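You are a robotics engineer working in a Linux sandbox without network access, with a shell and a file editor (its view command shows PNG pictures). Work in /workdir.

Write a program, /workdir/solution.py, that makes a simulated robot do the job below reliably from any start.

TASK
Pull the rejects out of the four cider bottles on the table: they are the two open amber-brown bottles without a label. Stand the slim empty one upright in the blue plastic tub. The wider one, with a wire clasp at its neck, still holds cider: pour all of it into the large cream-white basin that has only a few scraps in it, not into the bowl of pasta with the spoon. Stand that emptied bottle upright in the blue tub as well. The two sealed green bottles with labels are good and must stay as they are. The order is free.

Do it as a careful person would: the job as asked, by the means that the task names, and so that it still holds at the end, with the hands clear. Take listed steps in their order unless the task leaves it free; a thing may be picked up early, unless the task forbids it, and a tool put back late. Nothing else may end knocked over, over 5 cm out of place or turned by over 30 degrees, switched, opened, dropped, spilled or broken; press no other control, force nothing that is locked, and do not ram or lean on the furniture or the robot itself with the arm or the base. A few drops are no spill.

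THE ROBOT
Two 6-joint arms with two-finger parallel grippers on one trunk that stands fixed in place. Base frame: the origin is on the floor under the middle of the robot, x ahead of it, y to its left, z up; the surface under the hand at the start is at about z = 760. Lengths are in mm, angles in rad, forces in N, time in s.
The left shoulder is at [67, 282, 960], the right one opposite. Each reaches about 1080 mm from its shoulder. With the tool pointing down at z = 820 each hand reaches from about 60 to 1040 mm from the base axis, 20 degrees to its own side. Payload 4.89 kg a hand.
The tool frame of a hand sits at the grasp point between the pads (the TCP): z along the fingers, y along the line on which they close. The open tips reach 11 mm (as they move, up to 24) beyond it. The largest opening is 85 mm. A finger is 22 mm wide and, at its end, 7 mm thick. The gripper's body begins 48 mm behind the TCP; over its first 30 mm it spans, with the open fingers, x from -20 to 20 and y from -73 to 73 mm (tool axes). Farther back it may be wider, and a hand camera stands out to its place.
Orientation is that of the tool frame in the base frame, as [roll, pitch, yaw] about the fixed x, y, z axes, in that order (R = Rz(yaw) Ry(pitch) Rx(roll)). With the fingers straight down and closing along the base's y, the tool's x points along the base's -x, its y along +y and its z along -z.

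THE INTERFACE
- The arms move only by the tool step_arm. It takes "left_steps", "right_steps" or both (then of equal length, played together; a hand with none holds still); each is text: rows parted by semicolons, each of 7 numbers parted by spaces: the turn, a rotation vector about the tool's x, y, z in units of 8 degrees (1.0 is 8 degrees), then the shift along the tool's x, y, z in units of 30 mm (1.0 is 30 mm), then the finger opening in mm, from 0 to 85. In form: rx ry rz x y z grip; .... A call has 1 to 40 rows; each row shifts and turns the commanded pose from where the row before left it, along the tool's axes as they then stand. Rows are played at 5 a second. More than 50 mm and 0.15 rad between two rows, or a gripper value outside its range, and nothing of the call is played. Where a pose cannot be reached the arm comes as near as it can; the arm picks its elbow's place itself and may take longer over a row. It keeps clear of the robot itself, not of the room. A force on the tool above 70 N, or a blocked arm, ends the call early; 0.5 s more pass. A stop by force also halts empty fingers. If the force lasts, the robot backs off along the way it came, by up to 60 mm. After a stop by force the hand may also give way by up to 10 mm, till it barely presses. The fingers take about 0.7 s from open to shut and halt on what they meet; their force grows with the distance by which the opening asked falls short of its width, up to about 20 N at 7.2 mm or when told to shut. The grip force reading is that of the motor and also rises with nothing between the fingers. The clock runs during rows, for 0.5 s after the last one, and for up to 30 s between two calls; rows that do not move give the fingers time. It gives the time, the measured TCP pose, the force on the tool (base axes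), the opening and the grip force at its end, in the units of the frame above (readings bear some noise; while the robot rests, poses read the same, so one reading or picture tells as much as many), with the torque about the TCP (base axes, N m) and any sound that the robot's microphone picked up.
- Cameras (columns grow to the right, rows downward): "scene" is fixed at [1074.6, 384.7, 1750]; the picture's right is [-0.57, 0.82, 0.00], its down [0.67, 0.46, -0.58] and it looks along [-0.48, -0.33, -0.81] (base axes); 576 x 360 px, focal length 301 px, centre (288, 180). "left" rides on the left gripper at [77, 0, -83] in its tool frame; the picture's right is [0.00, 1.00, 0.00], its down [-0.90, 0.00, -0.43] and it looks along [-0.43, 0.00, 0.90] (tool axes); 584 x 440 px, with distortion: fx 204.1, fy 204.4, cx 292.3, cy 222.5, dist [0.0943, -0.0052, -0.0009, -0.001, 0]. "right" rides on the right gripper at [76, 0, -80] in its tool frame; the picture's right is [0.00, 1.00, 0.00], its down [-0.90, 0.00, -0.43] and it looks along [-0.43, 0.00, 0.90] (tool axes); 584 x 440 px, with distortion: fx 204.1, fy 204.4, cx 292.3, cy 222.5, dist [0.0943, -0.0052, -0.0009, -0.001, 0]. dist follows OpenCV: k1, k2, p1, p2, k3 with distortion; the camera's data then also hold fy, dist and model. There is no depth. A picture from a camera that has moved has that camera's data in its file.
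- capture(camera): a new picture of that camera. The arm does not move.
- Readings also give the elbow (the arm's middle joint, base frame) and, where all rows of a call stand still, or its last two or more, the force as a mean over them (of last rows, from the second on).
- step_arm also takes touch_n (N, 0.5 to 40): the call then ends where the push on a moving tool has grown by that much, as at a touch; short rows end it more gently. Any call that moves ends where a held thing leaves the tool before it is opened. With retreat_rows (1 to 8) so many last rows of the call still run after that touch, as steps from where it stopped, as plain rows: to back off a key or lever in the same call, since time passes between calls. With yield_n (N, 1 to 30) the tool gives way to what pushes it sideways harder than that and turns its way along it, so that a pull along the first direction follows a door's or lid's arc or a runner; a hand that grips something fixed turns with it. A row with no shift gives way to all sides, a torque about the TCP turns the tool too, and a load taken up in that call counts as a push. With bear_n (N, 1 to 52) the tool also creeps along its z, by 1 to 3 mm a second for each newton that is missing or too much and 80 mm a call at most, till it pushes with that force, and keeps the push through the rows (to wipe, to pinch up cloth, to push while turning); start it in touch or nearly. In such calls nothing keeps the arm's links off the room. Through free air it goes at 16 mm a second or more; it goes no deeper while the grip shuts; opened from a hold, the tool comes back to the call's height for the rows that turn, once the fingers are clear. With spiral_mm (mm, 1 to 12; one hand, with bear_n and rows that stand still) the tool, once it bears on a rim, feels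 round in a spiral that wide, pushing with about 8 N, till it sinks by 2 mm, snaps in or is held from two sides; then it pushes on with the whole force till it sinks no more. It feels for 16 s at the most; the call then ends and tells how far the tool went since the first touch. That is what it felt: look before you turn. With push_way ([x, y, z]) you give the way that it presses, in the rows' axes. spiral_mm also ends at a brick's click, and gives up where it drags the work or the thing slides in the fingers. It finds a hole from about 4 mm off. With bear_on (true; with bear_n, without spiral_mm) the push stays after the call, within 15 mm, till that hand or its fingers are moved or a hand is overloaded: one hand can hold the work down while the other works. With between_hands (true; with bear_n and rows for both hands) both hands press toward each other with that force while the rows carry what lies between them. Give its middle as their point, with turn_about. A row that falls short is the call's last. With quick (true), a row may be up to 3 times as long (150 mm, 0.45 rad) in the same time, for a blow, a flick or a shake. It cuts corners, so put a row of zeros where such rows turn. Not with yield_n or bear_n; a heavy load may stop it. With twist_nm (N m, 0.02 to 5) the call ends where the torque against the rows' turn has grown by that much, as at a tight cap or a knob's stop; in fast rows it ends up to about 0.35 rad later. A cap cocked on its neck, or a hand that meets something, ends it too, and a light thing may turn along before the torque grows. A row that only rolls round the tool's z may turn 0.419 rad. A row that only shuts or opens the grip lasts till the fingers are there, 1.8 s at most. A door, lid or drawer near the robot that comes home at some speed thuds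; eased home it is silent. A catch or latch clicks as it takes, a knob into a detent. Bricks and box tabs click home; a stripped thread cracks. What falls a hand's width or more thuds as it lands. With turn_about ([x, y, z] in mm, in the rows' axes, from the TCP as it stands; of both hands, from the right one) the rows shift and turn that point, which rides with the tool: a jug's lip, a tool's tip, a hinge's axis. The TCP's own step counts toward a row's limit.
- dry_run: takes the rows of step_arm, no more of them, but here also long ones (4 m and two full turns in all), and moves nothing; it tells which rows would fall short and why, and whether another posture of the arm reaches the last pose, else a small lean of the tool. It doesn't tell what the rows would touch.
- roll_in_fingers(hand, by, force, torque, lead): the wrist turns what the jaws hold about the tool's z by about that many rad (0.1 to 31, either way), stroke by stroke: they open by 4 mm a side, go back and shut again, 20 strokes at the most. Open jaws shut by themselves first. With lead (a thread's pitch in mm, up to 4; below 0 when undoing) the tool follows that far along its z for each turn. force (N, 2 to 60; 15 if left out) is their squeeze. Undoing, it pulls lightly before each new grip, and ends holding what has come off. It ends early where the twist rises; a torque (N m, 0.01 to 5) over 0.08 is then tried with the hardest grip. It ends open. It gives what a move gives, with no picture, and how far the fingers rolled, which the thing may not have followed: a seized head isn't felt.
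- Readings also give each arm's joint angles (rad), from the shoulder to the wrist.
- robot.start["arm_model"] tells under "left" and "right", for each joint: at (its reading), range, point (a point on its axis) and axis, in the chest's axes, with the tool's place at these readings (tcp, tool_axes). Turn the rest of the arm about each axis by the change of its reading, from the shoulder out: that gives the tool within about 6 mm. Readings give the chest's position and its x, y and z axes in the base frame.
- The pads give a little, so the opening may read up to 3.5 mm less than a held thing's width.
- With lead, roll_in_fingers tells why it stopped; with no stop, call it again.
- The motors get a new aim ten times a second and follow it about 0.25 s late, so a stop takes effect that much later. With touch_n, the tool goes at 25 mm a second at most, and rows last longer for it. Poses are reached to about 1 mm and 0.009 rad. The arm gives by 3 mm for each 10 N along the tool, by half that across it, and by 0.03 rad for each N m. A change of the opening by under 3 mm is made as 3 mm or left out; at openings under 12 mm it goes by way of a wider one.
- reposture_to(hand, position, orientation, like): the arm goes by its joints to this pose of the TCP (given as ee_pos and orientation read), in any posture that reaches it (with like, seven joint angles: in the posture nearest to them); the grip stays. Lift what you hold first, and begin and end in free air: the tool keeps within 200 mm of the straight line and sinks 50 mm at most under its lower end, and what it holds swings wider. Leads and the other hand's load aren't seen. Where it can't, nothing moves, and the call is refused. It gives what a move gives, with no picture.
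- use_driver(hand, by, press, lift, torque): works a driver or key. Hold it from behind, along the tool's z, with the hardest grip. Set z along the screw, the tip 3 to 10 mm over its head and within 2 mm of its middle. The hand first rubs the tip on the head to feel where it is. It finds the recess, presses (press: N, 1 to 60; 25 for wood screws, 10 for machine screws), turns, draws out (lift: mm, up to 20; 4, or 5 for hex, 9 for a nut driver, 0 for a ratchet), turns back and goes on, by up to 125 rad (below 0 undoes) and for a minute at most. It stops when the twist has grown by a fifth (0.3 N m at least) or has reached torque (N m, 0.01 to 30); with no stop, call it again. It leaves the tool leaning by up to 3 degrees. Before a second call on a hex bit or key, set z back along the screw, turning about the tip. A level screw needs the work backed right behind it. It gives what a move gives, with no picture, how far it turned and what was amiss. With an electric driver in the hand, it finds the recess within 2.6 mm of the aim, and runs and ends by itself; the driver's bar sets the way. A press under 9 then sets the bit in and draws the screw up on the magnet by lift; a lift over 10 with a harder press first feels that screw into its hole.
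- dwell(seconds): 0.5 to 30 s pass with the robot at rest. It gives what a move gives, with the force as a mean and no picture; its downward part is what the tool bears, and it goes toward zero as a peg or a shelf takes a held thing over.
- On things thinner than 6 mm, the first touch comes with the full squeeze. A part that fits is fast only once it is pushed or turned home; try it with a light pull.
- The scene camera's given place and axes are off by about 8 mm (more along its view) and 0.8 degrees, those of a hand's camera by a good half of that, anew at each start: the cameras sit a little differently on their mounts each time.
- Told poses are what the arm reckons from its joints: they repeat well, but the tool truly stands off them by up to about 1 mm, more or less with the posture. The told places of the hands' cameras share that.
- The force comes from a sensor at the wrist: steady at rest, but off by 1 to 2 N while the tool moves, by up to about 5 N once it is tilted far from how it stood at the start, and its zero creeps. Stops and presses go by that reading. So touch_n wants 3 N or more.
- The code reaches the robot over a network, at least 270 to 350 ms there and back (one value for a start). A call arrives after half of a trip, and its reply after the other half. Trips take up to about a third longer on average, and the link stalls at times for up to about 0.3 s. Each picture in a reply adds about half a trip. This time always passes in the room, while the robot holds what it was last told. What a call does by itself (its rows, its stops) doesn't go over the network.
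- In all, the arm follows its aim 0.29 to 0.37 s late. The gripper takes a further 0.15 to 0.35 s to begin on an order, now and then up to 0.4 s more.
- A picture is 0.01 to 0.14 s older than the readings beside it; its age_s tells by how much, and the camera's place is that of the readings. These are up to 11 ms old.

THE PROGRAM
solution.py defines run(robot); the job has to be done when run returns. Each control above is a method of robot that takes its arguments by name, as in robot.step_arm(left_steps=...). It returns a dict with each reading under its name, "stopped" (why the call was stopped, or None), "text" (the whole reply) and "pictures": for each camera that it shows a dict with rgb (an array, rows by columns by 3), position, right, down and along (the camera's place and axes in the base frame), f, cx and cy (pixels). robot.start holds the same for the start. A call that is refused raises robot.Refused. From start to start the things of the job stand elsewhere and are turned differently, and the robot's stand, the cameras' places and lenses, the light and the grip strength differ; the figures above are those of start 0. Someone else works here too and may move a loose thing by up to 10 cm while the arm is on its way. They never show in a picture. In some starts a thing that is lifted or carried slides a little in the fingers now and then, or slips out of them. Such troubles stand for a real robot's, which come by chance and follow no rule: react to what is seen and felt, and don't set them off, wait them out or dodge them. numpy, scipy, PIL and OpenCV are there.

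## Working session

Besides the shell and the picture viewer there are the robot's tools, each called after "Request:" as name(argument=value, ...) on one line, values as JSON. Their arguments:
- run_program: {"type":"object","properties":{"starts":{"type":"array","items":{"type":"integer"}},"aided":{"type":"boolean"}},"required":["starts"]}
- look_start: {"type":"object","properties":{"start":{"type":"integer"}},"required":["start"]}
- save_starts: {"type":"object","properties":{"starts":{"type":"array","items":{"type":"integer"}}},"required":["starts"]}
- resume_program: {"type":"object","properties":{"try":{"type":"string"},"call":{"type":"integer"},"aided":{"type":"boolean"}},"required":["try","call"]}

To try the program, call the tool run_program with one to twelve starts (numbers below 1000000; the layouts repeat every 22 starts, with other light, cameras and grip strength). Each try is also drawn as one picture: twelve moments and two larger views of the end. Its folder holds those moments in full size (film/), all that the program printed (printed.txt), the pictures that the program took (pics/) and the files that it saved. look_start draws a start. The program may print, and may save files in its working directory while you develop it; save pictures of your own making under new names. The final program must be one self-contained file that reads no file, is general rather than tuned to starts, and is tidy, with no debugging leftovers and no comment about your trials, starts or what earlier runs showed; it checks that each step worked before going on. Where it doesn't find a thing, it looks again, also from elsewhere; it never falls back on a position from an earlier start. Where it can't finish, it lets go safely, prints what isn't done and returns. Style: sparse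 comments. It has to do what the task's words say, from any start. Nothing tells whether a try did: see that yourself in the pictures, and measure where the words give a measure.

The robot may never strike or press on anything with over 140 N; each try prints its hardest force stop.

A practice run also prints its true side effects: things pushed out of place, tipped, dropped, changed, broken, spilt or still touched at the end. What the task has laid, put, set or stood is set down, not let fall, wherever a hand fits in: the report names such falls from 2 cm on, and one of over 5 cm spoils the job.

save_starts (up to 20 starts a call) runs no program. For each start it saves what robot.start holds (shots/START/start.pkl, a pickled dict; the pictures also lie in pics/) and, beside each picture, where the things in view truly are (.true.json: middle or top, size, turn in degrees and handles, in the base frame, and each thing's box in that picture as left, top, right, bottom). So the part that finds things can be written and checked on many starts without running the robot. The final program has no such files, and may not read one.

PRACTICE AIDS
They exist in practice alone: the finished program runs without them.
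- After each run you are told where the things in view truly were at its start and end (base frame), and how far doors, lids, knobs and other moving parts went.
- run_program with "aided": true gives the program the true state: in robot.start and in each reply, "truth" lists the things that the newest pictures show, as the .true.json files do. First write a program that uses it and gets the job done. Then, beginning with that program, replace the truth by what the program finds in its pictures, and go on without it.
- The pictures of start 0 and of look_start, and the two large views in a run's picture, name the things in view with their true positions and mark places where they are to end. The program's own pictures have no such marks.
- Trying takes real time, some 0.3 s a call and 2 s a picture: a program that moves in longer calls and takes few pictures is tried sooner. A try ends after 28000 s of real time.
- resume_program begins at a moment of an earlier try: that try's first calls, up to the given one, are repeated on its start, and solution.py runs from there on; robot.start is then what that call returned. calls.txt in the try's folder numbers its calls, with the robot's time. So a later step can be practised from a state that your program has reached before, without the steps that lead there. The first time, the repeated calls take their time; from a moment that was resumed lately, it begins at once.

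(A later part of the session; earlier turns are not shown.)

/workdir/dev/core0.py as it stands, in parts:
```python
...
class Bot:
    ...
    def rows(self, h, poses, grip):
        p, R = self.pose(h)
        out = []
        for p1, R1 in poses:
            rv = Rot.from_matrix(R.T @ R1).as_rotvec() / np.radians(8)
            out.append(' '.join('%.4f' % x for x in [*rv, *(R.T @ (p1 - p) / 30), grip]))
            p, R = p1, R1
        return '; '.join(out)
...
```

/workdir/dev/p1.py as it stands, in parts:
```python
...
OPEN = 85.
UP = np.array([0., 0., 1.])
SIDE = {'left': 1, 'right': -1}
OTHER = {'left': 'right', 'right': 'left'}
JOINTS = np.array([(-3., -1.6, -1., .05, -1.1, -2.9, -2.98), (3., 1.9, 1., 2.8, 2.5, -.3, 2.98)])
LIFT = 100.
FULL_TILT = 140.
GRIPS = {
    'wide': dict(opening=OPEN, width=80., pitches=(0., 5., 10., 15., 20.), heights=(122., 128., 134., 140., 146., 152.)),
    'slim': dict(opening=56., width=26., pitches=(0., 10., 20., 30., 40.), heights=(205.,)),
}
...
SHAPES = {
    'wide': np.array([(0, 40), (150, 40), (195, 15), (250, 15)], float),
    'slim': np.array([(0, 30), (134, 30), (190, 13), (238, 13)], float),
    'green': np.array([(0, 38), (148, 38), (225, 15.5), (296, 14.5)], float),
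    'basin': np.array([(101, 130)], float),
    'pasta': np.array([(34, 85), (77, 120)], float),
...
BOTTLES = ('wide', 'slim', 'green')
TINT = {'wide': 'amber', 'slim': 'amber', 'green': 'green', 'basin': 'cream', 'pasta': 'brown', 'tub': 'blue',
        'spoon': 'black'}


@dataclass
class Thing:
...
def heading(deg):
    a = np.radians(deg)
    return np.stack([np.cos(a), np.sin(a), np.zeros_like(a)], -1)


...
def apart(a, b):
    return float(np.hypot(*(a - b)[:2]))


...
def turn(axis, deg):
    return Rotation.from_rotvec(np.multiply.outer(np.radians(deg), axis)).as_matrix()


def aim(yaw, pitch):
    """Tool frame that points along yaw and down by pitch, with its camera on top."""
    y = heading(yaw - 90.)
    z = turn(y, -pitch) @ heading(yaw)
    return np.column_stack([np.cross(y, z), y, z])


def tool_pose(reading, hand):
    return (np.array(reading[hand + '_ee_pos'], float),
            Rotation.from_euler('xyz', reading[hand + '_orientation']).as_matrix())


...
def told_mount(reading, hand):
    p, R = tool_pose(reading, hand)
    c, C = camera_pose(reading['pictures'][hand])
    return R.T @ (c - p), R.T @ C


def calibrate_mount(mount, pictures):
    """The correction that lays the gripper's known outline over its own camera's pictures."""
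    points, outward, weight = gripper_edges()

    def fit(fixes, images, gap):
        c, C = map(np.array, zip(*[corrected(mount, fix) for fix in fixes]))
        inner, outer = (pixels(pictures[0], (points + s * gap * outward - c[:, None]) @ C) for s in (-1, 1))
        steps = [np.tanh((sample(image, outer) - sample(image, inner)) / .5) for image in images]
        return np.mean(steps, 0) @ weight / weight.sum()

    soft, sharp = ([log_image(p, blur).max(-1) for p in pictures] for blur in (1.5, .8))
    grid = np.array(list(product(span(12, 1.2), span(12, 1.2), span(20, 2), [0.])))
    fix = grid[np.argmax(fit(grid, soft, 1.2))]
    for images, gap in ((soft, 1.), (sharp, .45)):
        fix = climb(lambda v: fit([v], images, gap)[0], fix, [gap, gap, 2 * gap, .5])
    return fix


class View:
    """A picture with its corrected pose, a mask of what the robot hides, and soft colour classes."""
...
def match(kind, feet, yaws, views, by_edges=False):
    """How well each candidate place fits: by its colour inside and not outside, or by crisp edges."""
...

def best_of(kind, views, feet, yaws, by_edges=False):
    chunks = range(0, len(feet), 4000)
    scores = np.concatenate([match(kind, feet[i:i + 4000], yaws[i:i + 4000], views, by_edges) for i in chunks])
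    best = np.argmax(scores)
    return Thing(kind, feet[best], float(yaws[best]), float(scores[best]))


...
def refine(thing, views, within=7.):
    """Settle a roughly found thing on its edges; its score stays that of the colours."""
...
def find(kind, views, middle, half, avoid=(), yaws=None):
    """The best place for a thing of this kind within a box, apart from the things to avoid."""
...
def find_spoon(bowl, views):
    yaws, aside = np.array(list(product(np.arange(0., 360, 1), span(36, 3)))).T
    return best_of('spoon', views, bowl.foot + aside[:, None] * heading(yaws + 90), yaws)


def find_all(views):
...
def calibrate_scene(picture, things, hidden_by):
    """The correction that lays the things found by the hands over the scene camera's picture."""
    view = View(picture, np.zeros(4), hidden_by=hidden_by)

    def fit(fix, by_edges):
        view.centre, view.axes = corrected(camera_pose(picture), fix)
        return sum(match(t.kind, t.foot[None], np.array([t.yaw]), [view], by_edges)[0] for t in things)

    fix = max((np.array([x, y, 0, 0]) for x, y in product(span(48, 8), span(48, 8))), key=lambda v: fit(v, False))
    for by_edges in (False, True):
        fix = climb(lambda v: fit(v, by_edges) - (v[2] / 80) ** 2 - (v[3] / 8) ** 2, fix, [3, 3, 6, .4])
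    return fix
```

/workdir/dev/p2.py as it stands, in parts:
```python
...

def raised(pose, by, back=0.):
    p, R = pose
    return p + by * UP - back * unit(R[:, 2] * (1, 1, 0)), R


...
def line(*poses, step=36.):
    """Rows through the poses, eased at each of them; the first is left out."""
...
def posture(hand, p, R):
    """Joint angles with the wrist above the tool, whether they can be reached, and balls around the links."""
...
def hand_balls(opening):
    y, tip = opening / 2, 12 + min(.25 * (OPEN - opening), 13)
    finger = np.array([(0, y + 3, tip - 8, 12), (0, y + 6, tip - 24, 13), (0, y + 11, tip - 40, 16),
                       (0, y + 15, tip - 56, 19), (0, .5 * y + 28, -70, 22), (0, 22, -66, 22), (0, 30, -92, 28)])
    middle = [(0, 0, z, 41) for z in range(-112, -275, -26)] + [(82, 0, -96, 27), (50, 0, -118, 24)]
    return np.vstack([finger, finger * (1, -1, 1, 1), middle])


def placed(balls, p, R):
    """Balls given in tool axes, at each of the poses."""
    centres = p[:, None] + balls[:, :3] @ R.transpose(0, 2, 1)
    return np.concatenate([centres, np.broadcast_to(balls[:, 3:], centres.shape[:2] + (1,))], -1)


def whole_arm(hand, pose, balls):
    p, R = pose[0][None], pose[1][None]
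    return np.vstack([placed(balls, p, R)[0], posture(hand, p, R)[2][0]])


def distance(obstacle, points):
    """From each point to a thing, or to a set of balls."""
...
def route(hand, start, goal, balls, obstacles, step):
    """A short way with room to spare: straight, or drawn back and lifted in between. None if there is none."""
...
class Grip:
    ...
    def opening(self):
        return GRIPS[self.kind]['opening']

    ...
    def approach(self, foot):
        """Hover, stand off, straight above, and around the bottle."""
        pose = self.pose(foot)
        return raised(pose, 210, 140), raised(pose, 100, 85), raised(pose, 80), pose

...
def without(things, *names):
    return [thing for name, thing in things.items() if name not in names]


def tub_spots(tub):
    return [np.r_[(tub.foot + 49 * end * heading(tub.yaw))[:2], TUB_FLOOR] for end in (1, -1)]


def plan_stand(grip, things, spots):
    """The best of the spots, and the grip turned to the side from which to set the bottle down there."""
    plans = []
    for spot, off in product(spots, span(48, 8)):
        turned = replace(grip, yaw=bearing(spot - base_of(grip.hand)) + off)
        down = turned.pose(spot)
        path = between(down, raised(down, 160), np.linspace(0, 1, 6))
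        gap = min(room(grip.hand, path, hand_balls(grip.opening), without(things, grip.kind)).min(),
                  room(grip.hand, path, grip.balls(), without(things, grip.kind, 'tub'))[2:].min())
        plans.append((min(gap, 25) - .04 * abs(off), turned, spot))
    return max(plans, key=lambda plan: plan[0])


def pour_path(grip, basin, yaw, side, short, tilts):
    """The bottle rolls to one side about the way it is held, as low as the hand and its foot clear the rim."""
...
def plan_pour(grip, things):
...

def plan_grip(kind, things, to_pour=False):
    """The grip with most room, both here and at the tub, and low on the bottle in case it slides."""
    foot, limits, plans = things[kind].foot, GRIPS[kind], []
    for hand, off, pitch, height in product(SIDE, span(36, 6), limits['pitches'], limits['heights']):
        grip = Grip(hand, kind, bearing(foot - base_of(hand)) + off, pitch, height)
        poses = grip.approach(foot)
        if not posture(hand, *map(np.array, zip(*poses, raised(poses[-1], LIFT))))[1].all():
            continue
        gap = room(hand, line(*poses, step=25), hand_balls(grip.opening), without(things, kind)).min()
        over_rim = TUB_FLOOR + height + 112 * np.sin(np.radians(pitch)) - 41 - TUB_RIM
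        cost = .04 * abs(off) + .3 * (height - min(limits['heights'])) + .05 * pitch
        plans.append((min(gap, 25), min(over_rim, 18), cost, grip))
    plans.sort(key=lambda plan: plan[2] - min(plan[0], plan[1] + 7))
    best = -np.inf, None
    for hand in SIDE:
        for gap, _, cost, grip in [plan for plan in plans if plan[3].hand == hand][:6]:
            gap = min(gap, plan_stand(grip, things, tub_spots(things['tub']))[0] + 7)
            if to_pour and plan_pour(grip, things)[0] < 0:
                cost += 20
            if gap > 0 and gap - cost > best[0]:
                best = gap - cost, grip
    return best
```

```bash
cd /workdir/dev; python3 - <<'E'
s=open('p2.py').read()
s=s.replace("def plan_grip(kind, things, to_pour=False):","def plan_grip(kind, things, working, to_pour=False):")
s=s.replace("cost = .04 * abs(off) + .3 * (height - min(limits['heights'])) + .05 * pitch","cost = .04 * abs(off) + .05 * pitch + .8 * (height - min(limits['heights'])) + 4 * (hand != working)")
s=s.replace("""def raised(pose""","""def working_pose(hand, x, y, z, inward, pitch):
    return np.array([x, y * SIDE[hand], z], float), aim(-float(inward) * SIDE[hand], float(pitch))


def watching_pose(hand, x, y, z, inward, forward):
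    lean = turn(heading(0.), -inward * SIDE[hand]) @ turn(heading(90.), -forward)
    return np.array([x, y * SIDE[hand], z], float), lean @ np.diag([-1., 1., -1.])


def raised(pose""")
open('p2.py','w').write(s)
s=open('p1.py').read()
s=s.replace("""LIFT = 100.
""","""READY = (560, 280, 1250, 0, 45)
LOOKOUTS = ((610, 0, 1200, 8, 38), (700, 430, 1240, 20, 35), (660, 140, 1230, -15, 30))
POST = (520, 640, 1280, 25, 10)
LIFT = 100.
""")
s=s.replace("""        'spoon': 'black'}
""","""        'spoon': 'black'}
SURE = {'wide': .3, 'slim': .42, 'green': .27, 'basin': .4, 'pasta': .4, 'tub': .55, 'spoon': .2}
""")
open('p1.py','w').write(s)
E
cat > p3.py <<'E'


# ---------------------------------------------------------------- the job

class Trouble(Exception):
    """A step did not go as planned."""


class Moved(Trouble):
    """Something no longer stands where the step expected it."""


class Job:
    """One arm works with its wrist above the tool while the other watches from the side."""

    def __init__(self, robot):
        self.robot = robot
        self.reading = robot.start
        self.mount = {hand: told_mount(robot.start, hand) for hand in SIDE}
        self.fix = {}
        self.opening = {hand: OPEN for hand in SIDE}
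        self.hand = None
        self.grip = None
        self.things = {}
        self.poured = 0.
        self.emptied = False

    # ---- moving

    def pose(self, hand=None):
        return tool_pose(self.reading, hand or self.hand)

    def balls(self, hand):
        return self.grip.balls() if self.grip and hand == self.hand else hand_balls(self.opening[hand])

    def holding(self):
        return self.grip is not None and self.reading[self.hand + '_grip_width'] > 15

    def play(self, path, hand=None, **options):
        """Play the poses as rows. True if a touch that was asked for ended them."""
        hand = hand or self.hand
        for first in range(0, len(path), 40):
            (p, R), rows = self.pose(hand), []
            for next_p, next_R in path[first:first + 40]:
                spin = Rotation.from_matrix(R.T @ next_R).as_rotvec(degrees=True) / 8
                rows.append(' '.join(f'{v:.4f}' for v in (*spin, *(R.T @ (next_p - p) / 30), self.opening[hand])))
                p, R = next_p, next_R
            self.reading = self.robot.step_arm(**{hand + '_steps': '; '.join(rows)}, **options)
            if self.grip and not self.holding():
                raise Trouble(f'the {self.grip.kind} bottle has left the fingers')
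            if self.reading['stopped']:
                if 'touch_n' in options:
                    return True
                raise Trouble(self.reading['stopped'])
            if np.linalg.norm(self.pose(hand)[0] - p) > 12:
                raise Trouble(f'the {hand} arm fell short')
        return False

    def go(self, *poses, step=36., **options):
        return self.play(line(self.pose(), *poses, step=step), **options)

    def travel(self, goal):
        idle = OTHER[self.hand]
        obstacles = without(self.things, self.grip and self.grip.kind) + [placed_at(self.balls(idle), self.pose(idle))]
        path = route(self.hand, self.pose(), goal, self.balls(self.hand), obstacles, 28 if self.grip else 38)
        if path is None:
            raise Trouble('there is no free way for the arm')
        self.play(path)

    def set_fingers(self, opening):
        self.opening[self.hand] = opening
        self.play([self.pose()])

    def reposture(self, hand, pose, like):
        angles = Rotation.from_matrix(pose[1]).as_euler('xyz')
        self.reading = self.robot.reposture_to(hand=hand, position=pose[0].tolist(), orientation=angles.tolist(),
                                               like=[float(q) for q in like])
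        if np.linalg.norm(self.pose(hand)[0] - pose[0]) > 12:
            raise Trouble(f'the {hand} arm did not change its posture')

    def work_with(self, hand):
        if hand == self.hand:
            return
        if self.hand:
            self.travel(working_pose(self.hand, *READY))
            self.reposture(self.hand, watching_pose(self.hand, *POST), self.robot.start[self.hand + '_joint angles'])
        self.hand = None
        p, R = working_pose(hand, *READY)
        self.reposture(hand, (p, R), posture(hand, p[None], R[None])[0][0])
        self.hand = hand

    def weigh(self, seconds=.6):
        self.reading = self.robot.dwell(seconds=seconds)
        if not self.holding():
            raise Trouble(f'the {self.grip.kind} bottle has left the fingers')
        return -self.reading[self.hand + '_ft_force'][2]

    # ---- looking

    def picture(self, camera):
        return self.robot.capture(camera=camera)['pictures'][camera]

    def arms(self, camera):
        """Balls around the parts of the robot that may stand in this camera's view."""
        return [whole_arm(hand, self.pose(hand), self.balls(hand)) if hand == self.hand
                else placed_at(self.balls(hand), self.pose(hand)) for hand in SIDE if hand != camera]

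    def view(self, camera):
        return View(self.picture(camera), self.fix[camera], self.mount.get(camera), self.opening.get(camera),
                    self.arms(camera))

    def all_views(self):
        return [self.view(camera) for camera in ('scene', OTHER[self.hand], self.hand)[:2 if self.grip else 3]]

    def first_look(self):
        """Calibrate the cameras and find everything."""
        pictures = {hand: [self.robot.start['pictures'][hand]] for hand in SIDE}
        for pose in (watching_pose('right', 680, 220, 1260, 0, 35), watching_pose('right', *POST)):
            self.play(line(self.pose('right'), pose), 'right')
            pictures['right'].append(self.picture('right'))
        self.work_with('left')
        pictures['left'].append(self.picture('left'))
        self.go(working_pose('left', *LOOKOUTS[0]))
        pictures['left'].append(self.picture('left'))
        self.fix = {hand: calibrate_mount(self.mount[hand], pictures[hand]) for hand in SIDE}
        self.search([View(p, self.fix[hand], self.mount[hand]) for hand in SIDE for p in pictures[hand]], LOOKOUTS[1:])
        self.fix['scene'] = calibrate_scene(self.picture('scene'), list(self.things.values()), self.arms('scene'))

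    def search(self, views, lookouts):
        """Find everything afresh, looking from more places while something is in doubt."""
        for lookout in (None, *lookouts):
            if lookout:
                self.travel(working_pose(self.hand, *lookout))
                views = views + [self.view(self.hand)]
            self.things = find_all(views)
            unsure = [name for name, thing in self.things.items() if thing.score < SURE[thing.kind]]
            if not unsure:
                return
        print('Not sure of:', ', '.join(unsure))

    def check_places(self, views):
        """Follow whatever has been moved since it was last seen."""
        moved = []
        for name, thing in list(self.things.items()):
            if name == 'spoon' or self.grip and name == self.grip.kind:
                continue
            others = [t for t in without(self.things, name, self.grip and self.grip.kind) if t.kind in BOTTLES]
            now = find(thing.kind, views, thing.foot, 130, others if thing.kind in BOTTLES else ())
            turned = abs((now.yaw - thing.yaw + 90) % 180 - 90)
            if (apart(now.foot, thing.foot) > 12 or turned > 8) and now.score > max(SURE[now.kind], fit(thing, views) + .12):
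                self.things[name] = now
                moved.append(name)
        if 'pasta' in moved:
            self.things['spoon'] = find_spoon(self.things['pasta'], views)
        if moved:
            raise Moved(' and '.join(moved) + ' stood elsewhere')

    # ---- handling

    def pick(self, kind):
        _, grip = plan_grip(kind, self.things, self.hand, to_pour=kind == 'wide' and not self.emptied)
        if grip is None:
            raise Trouble(f'there is no room to take the {kind} bottle')
        self.work_with(grip.hand)
        self.opening[self.hand] = grip.opening
        self.travel(grip.approach(self.things[kind].foot)[0])
        self.check_places(self.all_views())
        try:
            self.close_in(grip)
            self.opening[self.hand] = 0.
            self.play([self.pose()] * 2)
            if abs(self.reading[self.hand + '_grip_width'] - GRIPS[kind]['width']) > 8:
                raise Trouble(f'the fingers did not close on the {kind} bottle')
        except Trouble:
            self.set_fingers(grip.opening)
            hover, stand_off, above, _ = grip.approach(self.things[kind].foot)
            self.go(*([above, stand_off] if self.pose()[0][2] < above[0][2] + 8 else []), hover, step=20)
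            raise
        self.grip = grip
        self.go(raised(self.pose(), LIFT), step=12)

    def close_in(self, grip):
        """Approach by sight, then lower the open fingers around the bottle by feel."""
        kind, views = grip.kind, []
        for stage in (1, 2):
            self.go(grip.approach(self.things[kind].foot)[stage], step=25)
            views.append(self.view(self.hand))
            seen = refine(self.things[kind], views, 12. / stage)
            if fit(seen, views[-1:]) < .25:
                raise Moved(f'the {kind} bottle is not between the fingers')
            self.things[kind] = seen
        foot = self.things[kind].foot
        for _ in range(4):
            self.go((np.r_[foot[:2], self.pose()[0][2] + 6], grip.pose(foot)[1]), step=8)
            twist = np.array(self.reading[self.hand + '_ft_torque'])
            if not self.go(grip.pose(foot), step=5, touch_n=4):
                return
            side = np.sign((self.reading[self.hand + '_ft_torque'] - twist) @ heading(grip.yaw))
            foot = foot + 2.5 * side * heading(grip.yaw + 90)
            self.go(raised(self.pose(), 12), step=8)
        raise Trouble(f'the fingers keep landing on the {kind} bottle')

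    def tilt(self, way, goal, step):
        axis = self.pose()[1] @ aim(0., self.grip.pitch).T @ UP
        now = np.degrees(np.arccos(axis[2].clip(-1, 1)))
        tilts = np.linspace(now, goal, int(abs(goal - now) / step) + 2)[1:]
        self.play(pour_path(self.grip, *way, tilts))

    def pour(self, way):
        self.travel(pour_path(self.grip, *way, [0])[0])
        self.check_places(self.all_views())
        before = self.weigh()
        try:
            self.tilt(way, 45, 3)
            self.check_places(self.all_views())
            self.tilt(way, FULL_TILT, 1.5)
            weights = [self.weigh(2.)]
            while len(weights) < 3 or weights[-2] - weights[-1] > .05 and len(weights) < 15:
                weights.append(self.weigh(1.5))
        finally:
            if self.holding():
                self.tilt(way, 0, 4)
                self.poured += before - self.weigh()
        if self.poured < .25:
            raise Trouble('the bottle has not become lighter')
        self.emptied = True

    def choose_spots(self):
        """Both ends of the tub, or for the wide bottle the one that leaves most room to bring in the slim one."""
        spots = tub_spots(self.things['tub'])
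        if self.grip.kind == 'slim' or in_tub(self.things, 'slim'):
            return spots
        return [max(spots, key=lambda spot: 2 * plan_stand(self.grip, self.things, [spot])[0]
                    + plan_grip('slim', {**self.things, 'wide': Thing('wide', spot)}, self.hand)[0])]

    def stand(self, spots):
        gap, grip, spot = plan_stand(self.grip, self.things, spots)
        if gap < 0:
            raise Trouble(f'there is no room to stand the {grip.kind} bottle')
        down = grip.pose(spot)
        self.travel(raised(down, 140))
        self.check_places(self.all_views())
        heights = np.r_[np.arange(130, 40, -10), np.arange(40, -26, -2.5)]
        touched = self.play([raised(down, height) for height in heights], touch_n=4)
        if not touched or self.pose()[0][2] > down[0][2] + 50:
            self.go(raised(down, 140), step=20)
            raise Trouble(f'the {grip.kind} bottle did not meet the floor where expected')
        self.things[grip.kind] = Thing(grip.kind, spot)
        self.grip = None
        self.set_fingers(grip.opening)
        self.go(raised(self.pose(), 35), step=6)
        self.go(raised(down, 160), step=25)

    # ---- the whole of it

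    def left_to_do(self):
        steps = [('pour the cider into the basin', self.emptied),
                 ('stand the wide bottle in the tub', in_tub(self.things, 'wide') and not self.grip),
                 ('stand the slim bottle in the tub', in_tub(self.things, 'slim') and not self.grip)]
        return [step for step, done in steps if not done]

    def next_step(self):
        if not self.grip:
            self.pick('slim' if self.emptied and in_tub(self.things, 'wide') else 'wide')
        if not self.emptied:
            gap, way = plan_pour(self.grip, self.things)
            # A basin beyond this arm's reach is left to the other one, which takes the bottle from the tub.
            if gap >= 0:
                self.pour((self.things['basin'], *way))
        self.stand(self.choose_spots())

    def look_again(self):
        self.travel(working_pose(self.hand, *READY))
        self.search(self.all_views(), LOOKOUTS)

    def recover(self):
        if self.holding():
            return
        self.grip = None
        self.set_fingers(OPEN)
        self.look_again()

    def work(self):
        self.first_look()
        for _ in range(14):
            try:
                if self.left_to_do():
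                    self.next_step()
                if not self.left_to_do():
                    self.travel(working_pose(self.hand, *READY))
                    self.check_places(self.all_views())
                    return
            except Moved as change:
                print('Looking again:', change)
            except Trouble as trouble:
                print('Trying again:', trouble)
                self.recover()


def run(robot):
    job = Job(robot)
    try:
        job.work()
    except (Trouble, robot.Refused) as trouble:
        print('Giving up:', trouble)
    left = job.left_to_do()
    print('Not done: ' + '; '.join(left) if left else 'Done.')
E
python3 - <<'E'
s=open('/workdir/dev/p2.py').read()
s=s.replace('''def whole_arm(hand, pose, balls):
    p, R = pose[0][None], pose[1][None]
    return np.vstack([placed(balls, p, R)[0], posture(hand, p, R)[2][0]])
''','''def placed_at(balls, pose):
    return placed(balls, pose[0][None], pose[1][None])[0]


def whole_arm(hand, pose, balls):
    return np.vstack([placed_at(balls, pose), posture(hand, pose[0][None], pose[1][None])[2][0]])
''')
s=s.replace('''def plan_stand(''','''def in_tub(things, kind):
    return kind in things and distance(things['tub'], things[kind].foot[None])[0] < -45


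def plan_stand(''')
open('/workdir/dev/p2.py','w').write(s)
s=open('/workdir/dev/p1.py').read()
s=s.replace('''def best_of(''','''def fit(thing, views, by_edges=False):
    return match(thing.kind, thing.foot[None], np.array([thing.yaw]), views, by_edges)[0]


def best_of(''')
s=s.replace('''    def fit(fixes, images, gap):''','''    def overlap(fixes, images, gap):''').replace("np.argmax(fit(grid","np.argmax(overlap(grid").replace("lambda v: fit([v], images","lambda v: overlap([v], images")
s=s.replace('''    def fit(fix, by_edges):''','''    def overlap(fix, by_edges):''').replace("sum(match(t.kind, t.foot[None], np.array([t.yaw]), [view], by_edges)[0] for t in things)","sum(fit(thing, [view], by_edges) for thing in things)").replace("key=lambda v: fit(v, False)","key=lambda v: overlap(v, False)").replace("lambda v: fit(v, by_edges) -","lambda v: overlap(v, by_edges) -")
open('/workdir/dev/p1.py','w').write(s)
E
cat > log.py <<'E'


# ---- dev logging
import pickle, time, traceback, inspect
_run = run
SHORT = {'table cider bottle': 'wide', 'empty bottle': 'slim', 'cider bottle': 'green', 'pomace basin': 'basin', 'washing up bowl': 'tub'}
class Spy:
    def __init__(self, robot):
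        self.r = robot; self.start = robot.start; self.Refused = robot.Refused; self.shots = []; self.last = robot.start; self.job = None; self.n = 0; self.seen = {}
    def __getattr__(self, name):
        def call(**kw):
            r = getattr(self.r, name)(**kw); self.n += 1
            who = '<'.join([f.function for f in inspect.stack()[1:6] if f.function not in ('play', 'go', 'picture', 'view', 'work', 'run', 'next_step', '<listcomp>')][:2])
            j = self.job; h = j.hand or 'right'
            if name == 'capture':
                cam = kw['camera']
                self.shots.append(dict(tag=f'{self.n} {who}', cam=cam, pic=r['pictures'][cam], reply={k: v for k, v in self.last.items() if k != 'pictures'}, truth=r.get('truth'),
                    things={k: (t.kind, t.foot, t.yaw, t.score) for k, t in j.things.items()}, fix=dict(j.fix), mount=j.mount, opening=dict(j.opening), hand=j.hand, grip=j.grip and dict(j.grip.__dict__)))
                print(f'#{self.n} shot {len(self.shots) - 1} {cam} {who}')
            else:
                self.last = r
                print(f"#{self.n} t={r['time']:.1f} {name[:5]} {who} {h[0]} p={r[h + '_ee_pos']} F={r[h + '_ft_force']} T={r[h + '_ft_torque']} w={r[h + '_grip_width']} {r[h + '_finger_force']}", r['stopped'] or '', {k: r[k] for k in r if 'sound' in k} or '')
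            for t in r.get('truth') or []:
                k = SHORT.get(t['name'])
                if k and k != 'green':
                    c = np.array(t['centre'])
                    if j.grip and j.grip.kind == k:
                        p, R = tool_pose(self.last, h); ax = aim(0., j.grip.pitch).T @ UP
                        d = R.T @ (c - p) - (SHAPES[k][-1, 0] / 2 - j.grip.height) * ax
                        s = f"held off {d.round()} along {d @ ax:.0f} tilt {t['tilt']} vs {np.degrees(np.arccos((R @ ax)[2].clip(-1,1))):.0f}"
                    else: s = f"{t['centre']} yaw {t['yaw']} tilt {t['tilt']}"
                    if self.seen.get(k) != s: print('      TRUE', k, s)
                    self.seen[k] = s
            return r
        return call
def _wrap(name, show):
    f = getattr(Job, name)
    def g(self, *a, **k):
        try: return f(self, *a, **k)
        finally: show(self, *a)
    g.__name__ = name
    setattr(Job, name, g)
def _things(self, *a): print('   things', ' '.join(f'{k}({t.foot[0]:.0f},{t.foot[1]:.0f}' + (f',{t.yaw:.0f}d' if t.yaw else '') + f' {t.score:.2f})' for k, t in self.things.items()))
_wrap('search', _things)
_wrap('close_in', lambda self, g: print('   grip', g, self.things[g.kind].foot.round(1)))
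_wrap('pour', lambda self, w: print('   poured', round(self.poured, 2), w[1:]))
_init = Job.__init__
def _init2(self, robot): _init(self, robot); robot.job = self
Job.__init__ = _init2
def run(robot):
    spy = Spy(robot); t = time.time()
    try: _run(spy)
    except Exception: traceback.print_exc(file=__import__('sys').stdout)
    finally: pickle.dump(spy.shots, open('shots.pkl', 'wb'))
    print('real %.0f' % (time.time() - t))
E
cat > build.sh <<'E'
#!/bin/sh
cd /workdir/dev
if [ "$1" = final ]; then cat p1.py p2.py p3.py > ../solution.py; else cat p1.py p2.py p3.py log.py > ../solution.py; fi
python3 -m py_compile ../solution.py && wc -l ../solution.py
E
chmod +x build.sh; ./build.sh; grep -n "sound\|touch\|changed by" ../runs/005_start0/printed.txt | head
```

```text
975 ../solution.py
114:t=123.0 rows 18 real 17.0 err [-0.3 -0.4 13.8] [-0.02  0.01  0.27] F [2.6, -0.8, -2.1] [0.2, 0.21, -0.04] w 79.6 19.9 stopped in row 14 (left hand): the force on the tool changed by as much as was asked; the commanded pose now lies on the row's line, as far along as the tool got []
135:stopped in row 14 (left hand): the force on the tool changed by as much as was asked; the commanded pose now lies on the row's line, as far along as the tool got
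```

Request:
run_program(starts=[1,13,12], aided=true)

```text
start 1: the program ran to its end; ended at 193 s after 66 calls; force stops 0; side effects: none; picture: runs/009_start1/film.png
truly, at the start (base frame, mm): empty bottle middle [896.0, -8.0, 879.0], turned 114.0 degrees; washing up bowl middle [609.0, 49.0, 808.0], turned -16.0 degrees; table cider bottle middle [944.0, 288.0, 885.0], turned -90.0 degrees; pomace basin middle [614.0, -297.0, 811.0], turned 0.0 degrees; cider bottle middle [857.0, 144.0, 908.0], turned 74.0 degrees; cider bottle middle [923.0, -115.0, 908.0], turned -85.0 degrees; table fork middle [591.0, 338.0, 768.0], turned -85.0 degrees; check place mat middle [637.0, 134.0, 762.0], its own corners [[489.0, 362.0, 762.0], [494.0, -80.0, 762.0], [780.0, -85.0, 762.0], [775.0, 352.0, 762.0]], 100% lying open
truly, at the end (base frame, mm): empty bottle middle [562.0, 65.0, 885.0], turned 112.0 degrees; washing up bowl middle [615.0, 48.0, 807.0], turned -16.0 degrees; table cider bottle middle [664.0, 33.0, 891.0], turned -128.0 degrees; pomace basin middle [614.0, -297.0, 811.0], turned 0.0 degrees; cider bottle middle [857.0, 144.0, 908.0], turned 74.0 degrees; cider bottle middle [923.0, -115.0, 908.0], turned -85.0 degrees; table cider bottle wire bail middle [665.0, 33.0, 1019.0], turned to 0.0 degrees (shut 0.0, open 105.0)
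truly, parts that move: table cider bottle wire bail turns from 0 (shut) to 105 (open) degrees: 0 at the start, 0 to 0 on the way, 0 at the end
vel<pick l p=[781.2, 68.2, 1174.7] F=[2.5, -2.7, -0.8] T=[-0.05, -0.16, 0.18] w=56.6 0.1  
#45 shot 16 scene all_views<pick
#46 shot 17 right all_views<pick
#47 shot 18 left all_views<pick
#48 t=145.1 step_ close_in<g l p=[827.2, 38.5, 1065.8] F=[2.7, -2.9, -0.2] T=[0.0, -0.09, 0.19] w=56.6 0.1  
#49 shot 19 left close_in<g
#50 t=147.8 step_ close_in<g l p=[899.4, -10.5, 1044.2] F=[2.0, -3.1, -1.1] T=[-0.06, -0.19, 0.27] w=56.6 0.1  
#51 shot 20 left close_in<g
#52 t=149.7 step_ close_in<g l p=[898.5, -11.3, 1050.0] F=[2.5, -2.9, -1.2] T=[-0.07, -0.21, 0.2] w=56.6 0.1  
#53 t=155.0 step_ close_in<g l p=[898.9, -11.3, 964.9] F=[2.5, -2.9, -0.2] T=[0.01, -0.07, 0.21] w=56.6 0.0  
   grip Grip(hand='left', kind='slim', yaw=np.float64(-33.03827427176175), pitch=0.0, height=205.0) [898.6 -10.9 760. ]
#54 t=157.0 step_ pick l p=[898.9, -11.2, 964.8] F=[2.5, -2.4, 0.0] T=[0.02, -0.11, 0.23] w=26.1 44.0  
      TRUE slim [896.0, -9.0, 879.0] yaw 115.0 tilt 0
#55 t=160.3 step_ pick l p=[898.9, -11.1, 1065.0] F=[2.2, -3.4, -3.6] T=[-0.05, -0.19, 0.29] w=26.1 43.7  
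      TRUE slim held off [-0. -0. -4.] along -0 tilt 0 vs 0
#56 t=169.8 step_ travel<stand l p=[562.5, 62.4, 1109.7] F=[2.1, -2.7, -3.1] T=[-0.03, -0.14, 0.19] w=26.1 43.6  
      TRUE slim held off [ 0. -0. -5.] along 0 tilt 0 vs 0
#57 shot 21 scene all_views<stand
#58 shot 22 right all_views<stand
#59 t=180.2 step_ stand l p=[563.5, 63.0, 971.6] F=[3.3, -2.9, -1.1] T=[-0.08, -0.22, 0.14] w=26.1 43.4 stopped in row 29 (left hand): the force on the tool changed by as much as was asked; the commanded pose now lies on the row's line, as far along as the tool got 
      TRUE slim held off [ 0. -0. -4.] along 0 tilt 0 vs 0
      TRUE tub [614.0, 48.0, 807.0] yaw -16.0 tilt 0
      TRUE wide [663.0, 33.0, 891.0] yaw -128.0 tilt 0
#60 t=182.0 step_ set_fingers<stand l p=[562.9, 63.3, 971.9] F=[2.4, -3.0, -0.4] T=[-0.01, -0.11, 0.21] w=56.6 0.0  
      TRUE slim [562.0, 65.0, 885.0] yaw 112.0 tilt 0
      TRUE tub [615.0, 48.0, 807.0] yaw -16.0 tilt 0
      TRUE wide [664.0, 33.0, 891.0] yaw -128.0 tilt 0
#61 t=184.4 step_ stand l p=[562.6, 63.6, 1006.3] F=[2.7, -2.7, -1.3] T=[-0.09, -0.2, 0.14] w=56.6 0.0  
#62 t=186.7 step_ stand l p=[562.8, 62.6, 1131.3] F=[2.3, -3.2, -0.9] T=[-0.06, -0.17, 0.22] w=56.6 0.1  
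#63 t=190.7 step_ travel l p=[559.3, 280.1, 1249.4] F=[1.2, -1.8, -0.9] T=[0.22, 0.0, 0.22] w=56.6 0.0  
#64 shot 23 scene all_views
#65 shot 24 right all_views
#66 shot 25 left all_views
Done.
real 816

start 13: the program ran to its end; ended at 345 s after 173 calls; force stops 0; side effects: none; picture: runs/009_start13/film.png
truly, at the start (base frame, mm): empty bottle middle [879.0, -1.0, 879.0], turned -174.0 degrees; washing up bowl middle [648.0, 79.0, 807.0], turned -78.0 degrees; table cider bottle middle [1106.0, 463.0, 885.0], turned -162.0 degrees; pomace basin middle [659.0, -246.0, 811.0], turned 5.0 degrees; cider bottle middle [928.0, 108.0, 908.0], turned -10.0 degrees; cider bottle middle [900.0, -120.0, 908.0], turned -171.0 degrees; table fork middle [641.0, 338.0, 768.0], turned -85.0 degrees; check place mat middle [686.0, 133.0, 761.0], its own corners [[539.0, 363.0, 762.0], [541.0, -79.0, 762.0], [827.0, -89.0, 763.0], [825.0, 353.0, 762.0]], 100% lying open
truly, at the end (base frame, mm): empty bottle middle [879.0, -1.0, 879.0], turned -174.0 degrees; washing up bowl middle [648.0, 79.0, 807.0], turned -78.0 degrees; table cider bottle middle [658.0, 30.0, 891.0], turned 162.0 degrees; pomace basin middle [659.0, -246.0, 811.0], turned 5.0 degrees; cider bottle middle [928.0, 108.0, 908.0], turned -10.0 degrees; cider bottle middle [900.0, -120.0, 908.0], turned -171.0 degrees; table cider bottle wire bail middle [658.0, 30.0, 1019.0], turned to 0.0 degrees (shut 0.0, open 105.0); check place mat middle [686.0, 133.0, 761.0], its own corners [[539.0, 363.0, 762.0], [541.0, -79.0, 762.0], [827.0, -89.0, 763.0], [825.0, 353.0, 762.0]], 100% lying open; table fork middle [641.0, 338.0, 768.0], turned -85.0 degrees
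truly, parts that move: table cider bottle wire bail turns from 0 (shut) to 105 (open) degrees: 0 at the start, 0 to 0.1 on the way, 0 at the end
T=[0.62, 0.18, -0.28] w=79.6 34.0  
      TRUE wide held off [-1.  0. -1.] along -1 tilt 44 vs 45
#158 shot 77 scene all_views<pour
      TRUE wide held off [-0. -0.  0.] along -0 tilt 44 vs 45
#159 shot 78 right all_views<pour
      TRUE wide held off [-0. -0.  0.] along -0 tilt 45 vs 45
#160 t=299.9 step_ tilt<pour l p=[560.6, -330.8, 957.6] F=[-2.3, 3.9, -2.9] T=[0.54, 0.19, -0.19] w=79.6 34.0  
      TRUE wide held off [-1.  0.  0.] along -1 tilt 104 vs 104
#161 t=305.7 step_ tilt<pour l p=[586.2, -308.5, 997.6] F=[-2.3, 3.7, -2.5] T=[0.43, 0.21, -0.16] w=79.6 33.2  
      TRUE wide held off [-1. -0.  0.] along -1 tilt 140 vs 140
#162 t=308.6 dwell weigh<pour l p=[586.0, -308.6, 997.5] F=[-2.1, 4.0, -2.6] T=[0.42, 0.2, -0.2] w=79.6 33.6  
      TRUE wide held off [-0.  0.  0.] along -0 tilt 140 vs 140
#163 t=310.9 dwell weigh<pour l p=[586.0, -308.6, 997.5] F=[-2.3, 3.9, -2.4] T=[0.43, 0.22, -0.17] w=79.6 33.3  
#164 t=313.4 dwell weigh<pour l p=[586.0, -308.6, 997.5] F=[-2.1, 4.0, -2.4] T=[0.44, 0.22, -0.21] w=79.6 33.8  
#165 t=321.6 step_ tilt<pour l p=[543.7, -250.5, 1051.1] F=[-2.0, 3.4, -1.9] T=[0.37, 0.4, -0.15] w=79.6 34.2  
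      TRUE wide held off [-0.  1. -0.] along -0 tilt 0 vs 1
#166 t=323.0 dwell weigh<pour l p=[543.8, -250.7, 1051.1] F=[-2.2, 3.1, -2.2] T=[0.34, 0.38, -0.09] w=79.6 33.4  
      TRUE wide held off [-0.  0.  0.] along -0 tilt 0 vs 0
   poured 1.6 (np.float64(-47.96548204972736), 1, 0)
#167 t=329.1 step_ travel<stand l p=[656.9, 32.4, 1050.6] F=[-1.8, 4.2, -2.7] T=[0.24, 0.39, -0.38] w=79.6 33.8  
      TRUE wide held off [ 0. -1. -0.] along 0 tilt 0 vs 0
#168 shot 79 scene all_views<stand
      TRUE wide held off [0. 0. 0.] along 0 tilt 0 vs 0
#169 shot 80 right all_views<stand
#170 t=339.1 step_ stand l p=[657.7, 31.0, 912.4] F=[-2.0, 4.6, -0.8] T=[0.32, 0.51, -0.45] w=79.6 33.6 stopped in row 28 (left hand): the force on the tool changed by as much as was asked; the commanded pose now lies on the row's line, as far along as the tool got 
      TRUE wide held off [-0. -0.  0.] along -0 tilt 0 vs 0
#171 t=340.5 step_ set_fingers<stand l p=[657.7, 31.0, 912.7] F=[-2.0, 5.0, 2.6] T=[0.26, 0.42, -0.49] w=85.2 0.1  
      TRUE wide [658.0, 30.0, 891.0] yaw 162.0 tilt 0
#172 t=343.1 step_ stand l p=[657.6, 30.6, 947.6] F=[-2.0, 4.9, 2.0] T=[0.22, 0.36, -0.47] w=85.2 0.1  
#173 t=345.3 step_ stand l p=[657.5, 32.2, 1072.3] F=[-2.2, 5.0, 2.6] T=[0.26, 0.41, -0.47] w=85.2 0.1  
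Not done: stand the slim bottle in the tub
real 1125

start 12: the program ran to its end; ended at 60 s after 21 calls; force stops 0; side effects: cider bottle is still touched; picture: runs/009_start12/film.png
truly, at the start (base frame, mm): empty bottle middle [912.0, -38.0, 879.0], turned 175.0 degrees; washing up bowl middle [676.0, -15.0, 807.0], turned -4.0 degrees; table cider bottle middle [994.0, 238.0, 885.0], turned -90.0 degrees; pomace basin middle [678.0, -411.0, 811.0], turned 11.0 degrees; cider bottle middle [936.0, 77.0, 908.0], turned -28.0 degrees; cider bottle middle [932.0, -163.0, 908.0], turned -179.0 degrees; table fork middle [641.0, 287.0, 768.0], turned -85.0 degrees; check place mat middle [686.0, 83.0, 762.0], its own corners [[539.0, 312.0, 762.0], [543.0, -130.0, 762.0], [829.0, -135.0, 763.0], [826.0, 301.0, 762.0]], 100% lying open
truly, at the end (base frame, mm): empty bottle middle [912.0, -38.0, 879.0], turned 175.0 degrees; washing up bowl middle [676.0, -15.0, 807.0], turned -4.0 degrees; table cider bottle middle [993.0, 236.0, 885.0], turned -92.0 degrees; pomace basin middle [678.0, -411.0, 811.0], turned 11.0 degrees; cider bottle middle [936.0, 77.0, 908.0], turned -28.0 degrees; cider bottle middle [932.0, -163.0, 908.0], turned -179.0 degrees; table cider bottle wire bail middle [993.0, 236.0, 1013.0], turned to 0.0 degrees (shut 0.0, open 105.0); serving spoon middle [910.0, 326.0, 825.0], turned 6.0 degrees; table cider bottle stopper middle [880.0, 230.0, 771.0], turned -90.0 degrees; pasta bowl middle [922.0, 401.0, 798.0], turned -90.0 degrees; far supper plate middle [1181.0, 70.0, 774.0], turned -54.0 degrees; check place mat middle [1194.0, 61.0, 762.0], its own corners [[1052.0, 290.0, 762.0], [1054.0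, -151.0, 762.0], [1330.0, -162.0, 762.0], [1328.0, 280.0, 762.0]], 100% lying open; check place mat middle [686.0, 83.0, 762.0], its own corners [[539.0, 312.0, 762.0], [543.0, -130.0, 762.0], [829.0, -135.0, 763.0], [826.0, 301.0, 762.0]], 100% lying open; table fork middle [641.0, 287.0, 768.0], turned -85.0 degrees; side plate middle [664.0, 408.0, 770.0], turned 123.0 degrees; red wine glass middle [816.0, 616.0, 846.0], turned 144.0 degrees
truly, parts that move: table cider bottle wire bail turns from 0 (shut) to 105 (open) degrees: 0 at the start, 0 to 0 on the way, 0 at the end
1] w=85.2 0.0  
#15 shot 8 left close_in<g
#16 t=47.0 step_ close_in<g l p=[996.8, 236.6, 985.5] F=[-3.5, 1.1, -0.5] T=[-0.07, -0.16, -0.21] w=85.2 0.1  
#17 shot 9 left close_in<g
#18 t=48.7 step_ close_in<g l p=[995.5, 236.0, 991.8] F=[-3.4, 1.6, -0.3] T=[-0.08, -0.17, -0.26] w=85.2 0.1  
#19 t=53.9 step_ close_in<g l p=[995.8, 236.3, 905.8] F=[-3.6, 1.2, 0.5] T=[-0.06, -0.06, -0.2] w=85.2 0.1  
   grip Grip(hand='left', kind='wide', yaw=np.float64(0.7716579010772033), pitch=20.0, height=146.0) [995.4 236.4 760. ]
#20 t=56.4 step_ pick l p=[995.5, 236.5, 906.3] F=[-3.8, 3.8, 2.5] T=[-0.01, -0.06, -0.21] w=79.6 37.8  
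      TRUE wide [994.0, 237.0, 885.0] yaw -90.0 tilt 0
#21 t=59.6 step_ pick l p=[996.1, 235.8, 963.0] F=[-1.7, 0.5, 3.2] T=[-0.07, -0.13, -0.16] w=40.8 36.4 stopped in row 6 (left hand): the held thing left the tool; the commanded pose is now the measured one 
      TRUE wide held off [-55.  -0.  16.] along -57 tilt 0 vs 0
Trying again: stopped in row 6 (left hand): the held thing left the tool; the commanded pose is now the measured one
   poured 0.0 (np.float64(-53.38487549733805), 1, 50)
Trying again: there is no free way for the arm
   poured 0.0 (np.float64(-53.38487549733805), 1, 50)
Trying again: there is no free way for the arm
   poured 0.0 (np.float64(-53.38487549733805), 1, 50)
Trying again: there is no free way for the arm
   poured 0.0 (np.float64(-53.38487549733805), 1, 50)
Trying again: there is no free way for the arm
   poured 0.0 (np.float64(-53.38487549733805), 1, 50)
Trying again: there is no free way for the arm
   poured 0.0 (np.float64(-53.38487549733805), 1, 50)
Trying again: there is no free way for the arm
   poured 0.0 (np.float64(-53.38487549733805), 1, 50)
Trying again: there is no free way for the arm
   poured 0.0 (np.float64(-53.38487549733805), 1, 50)
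Trying again: there is no free way for the arm
   poured 0.0 (np.float64(-53.38487549733805), 1, 50)
Trying again: there is no free way for the arm
   poured 0.0 (np.float64(-53.38487549733805), 1, 50)
Trying again: there is no free way for the arm
   poured 0.0 (np.float64(-53.38487549733805), 1, 50)
Trying again: there is no free way for the arm
   poured 0.0 (np.float64(-53.38487549733805), 1, 50)
Trying again: there is no free way for the arm
   poured 0.0 (np.float64(-53.38487549733805), 1, 50)
Trying again: there is no free way for the arm
Not done: pour the cider into the basin; stand the wide bottle in the tub; stand the slim bottle in the tub
real 196
```

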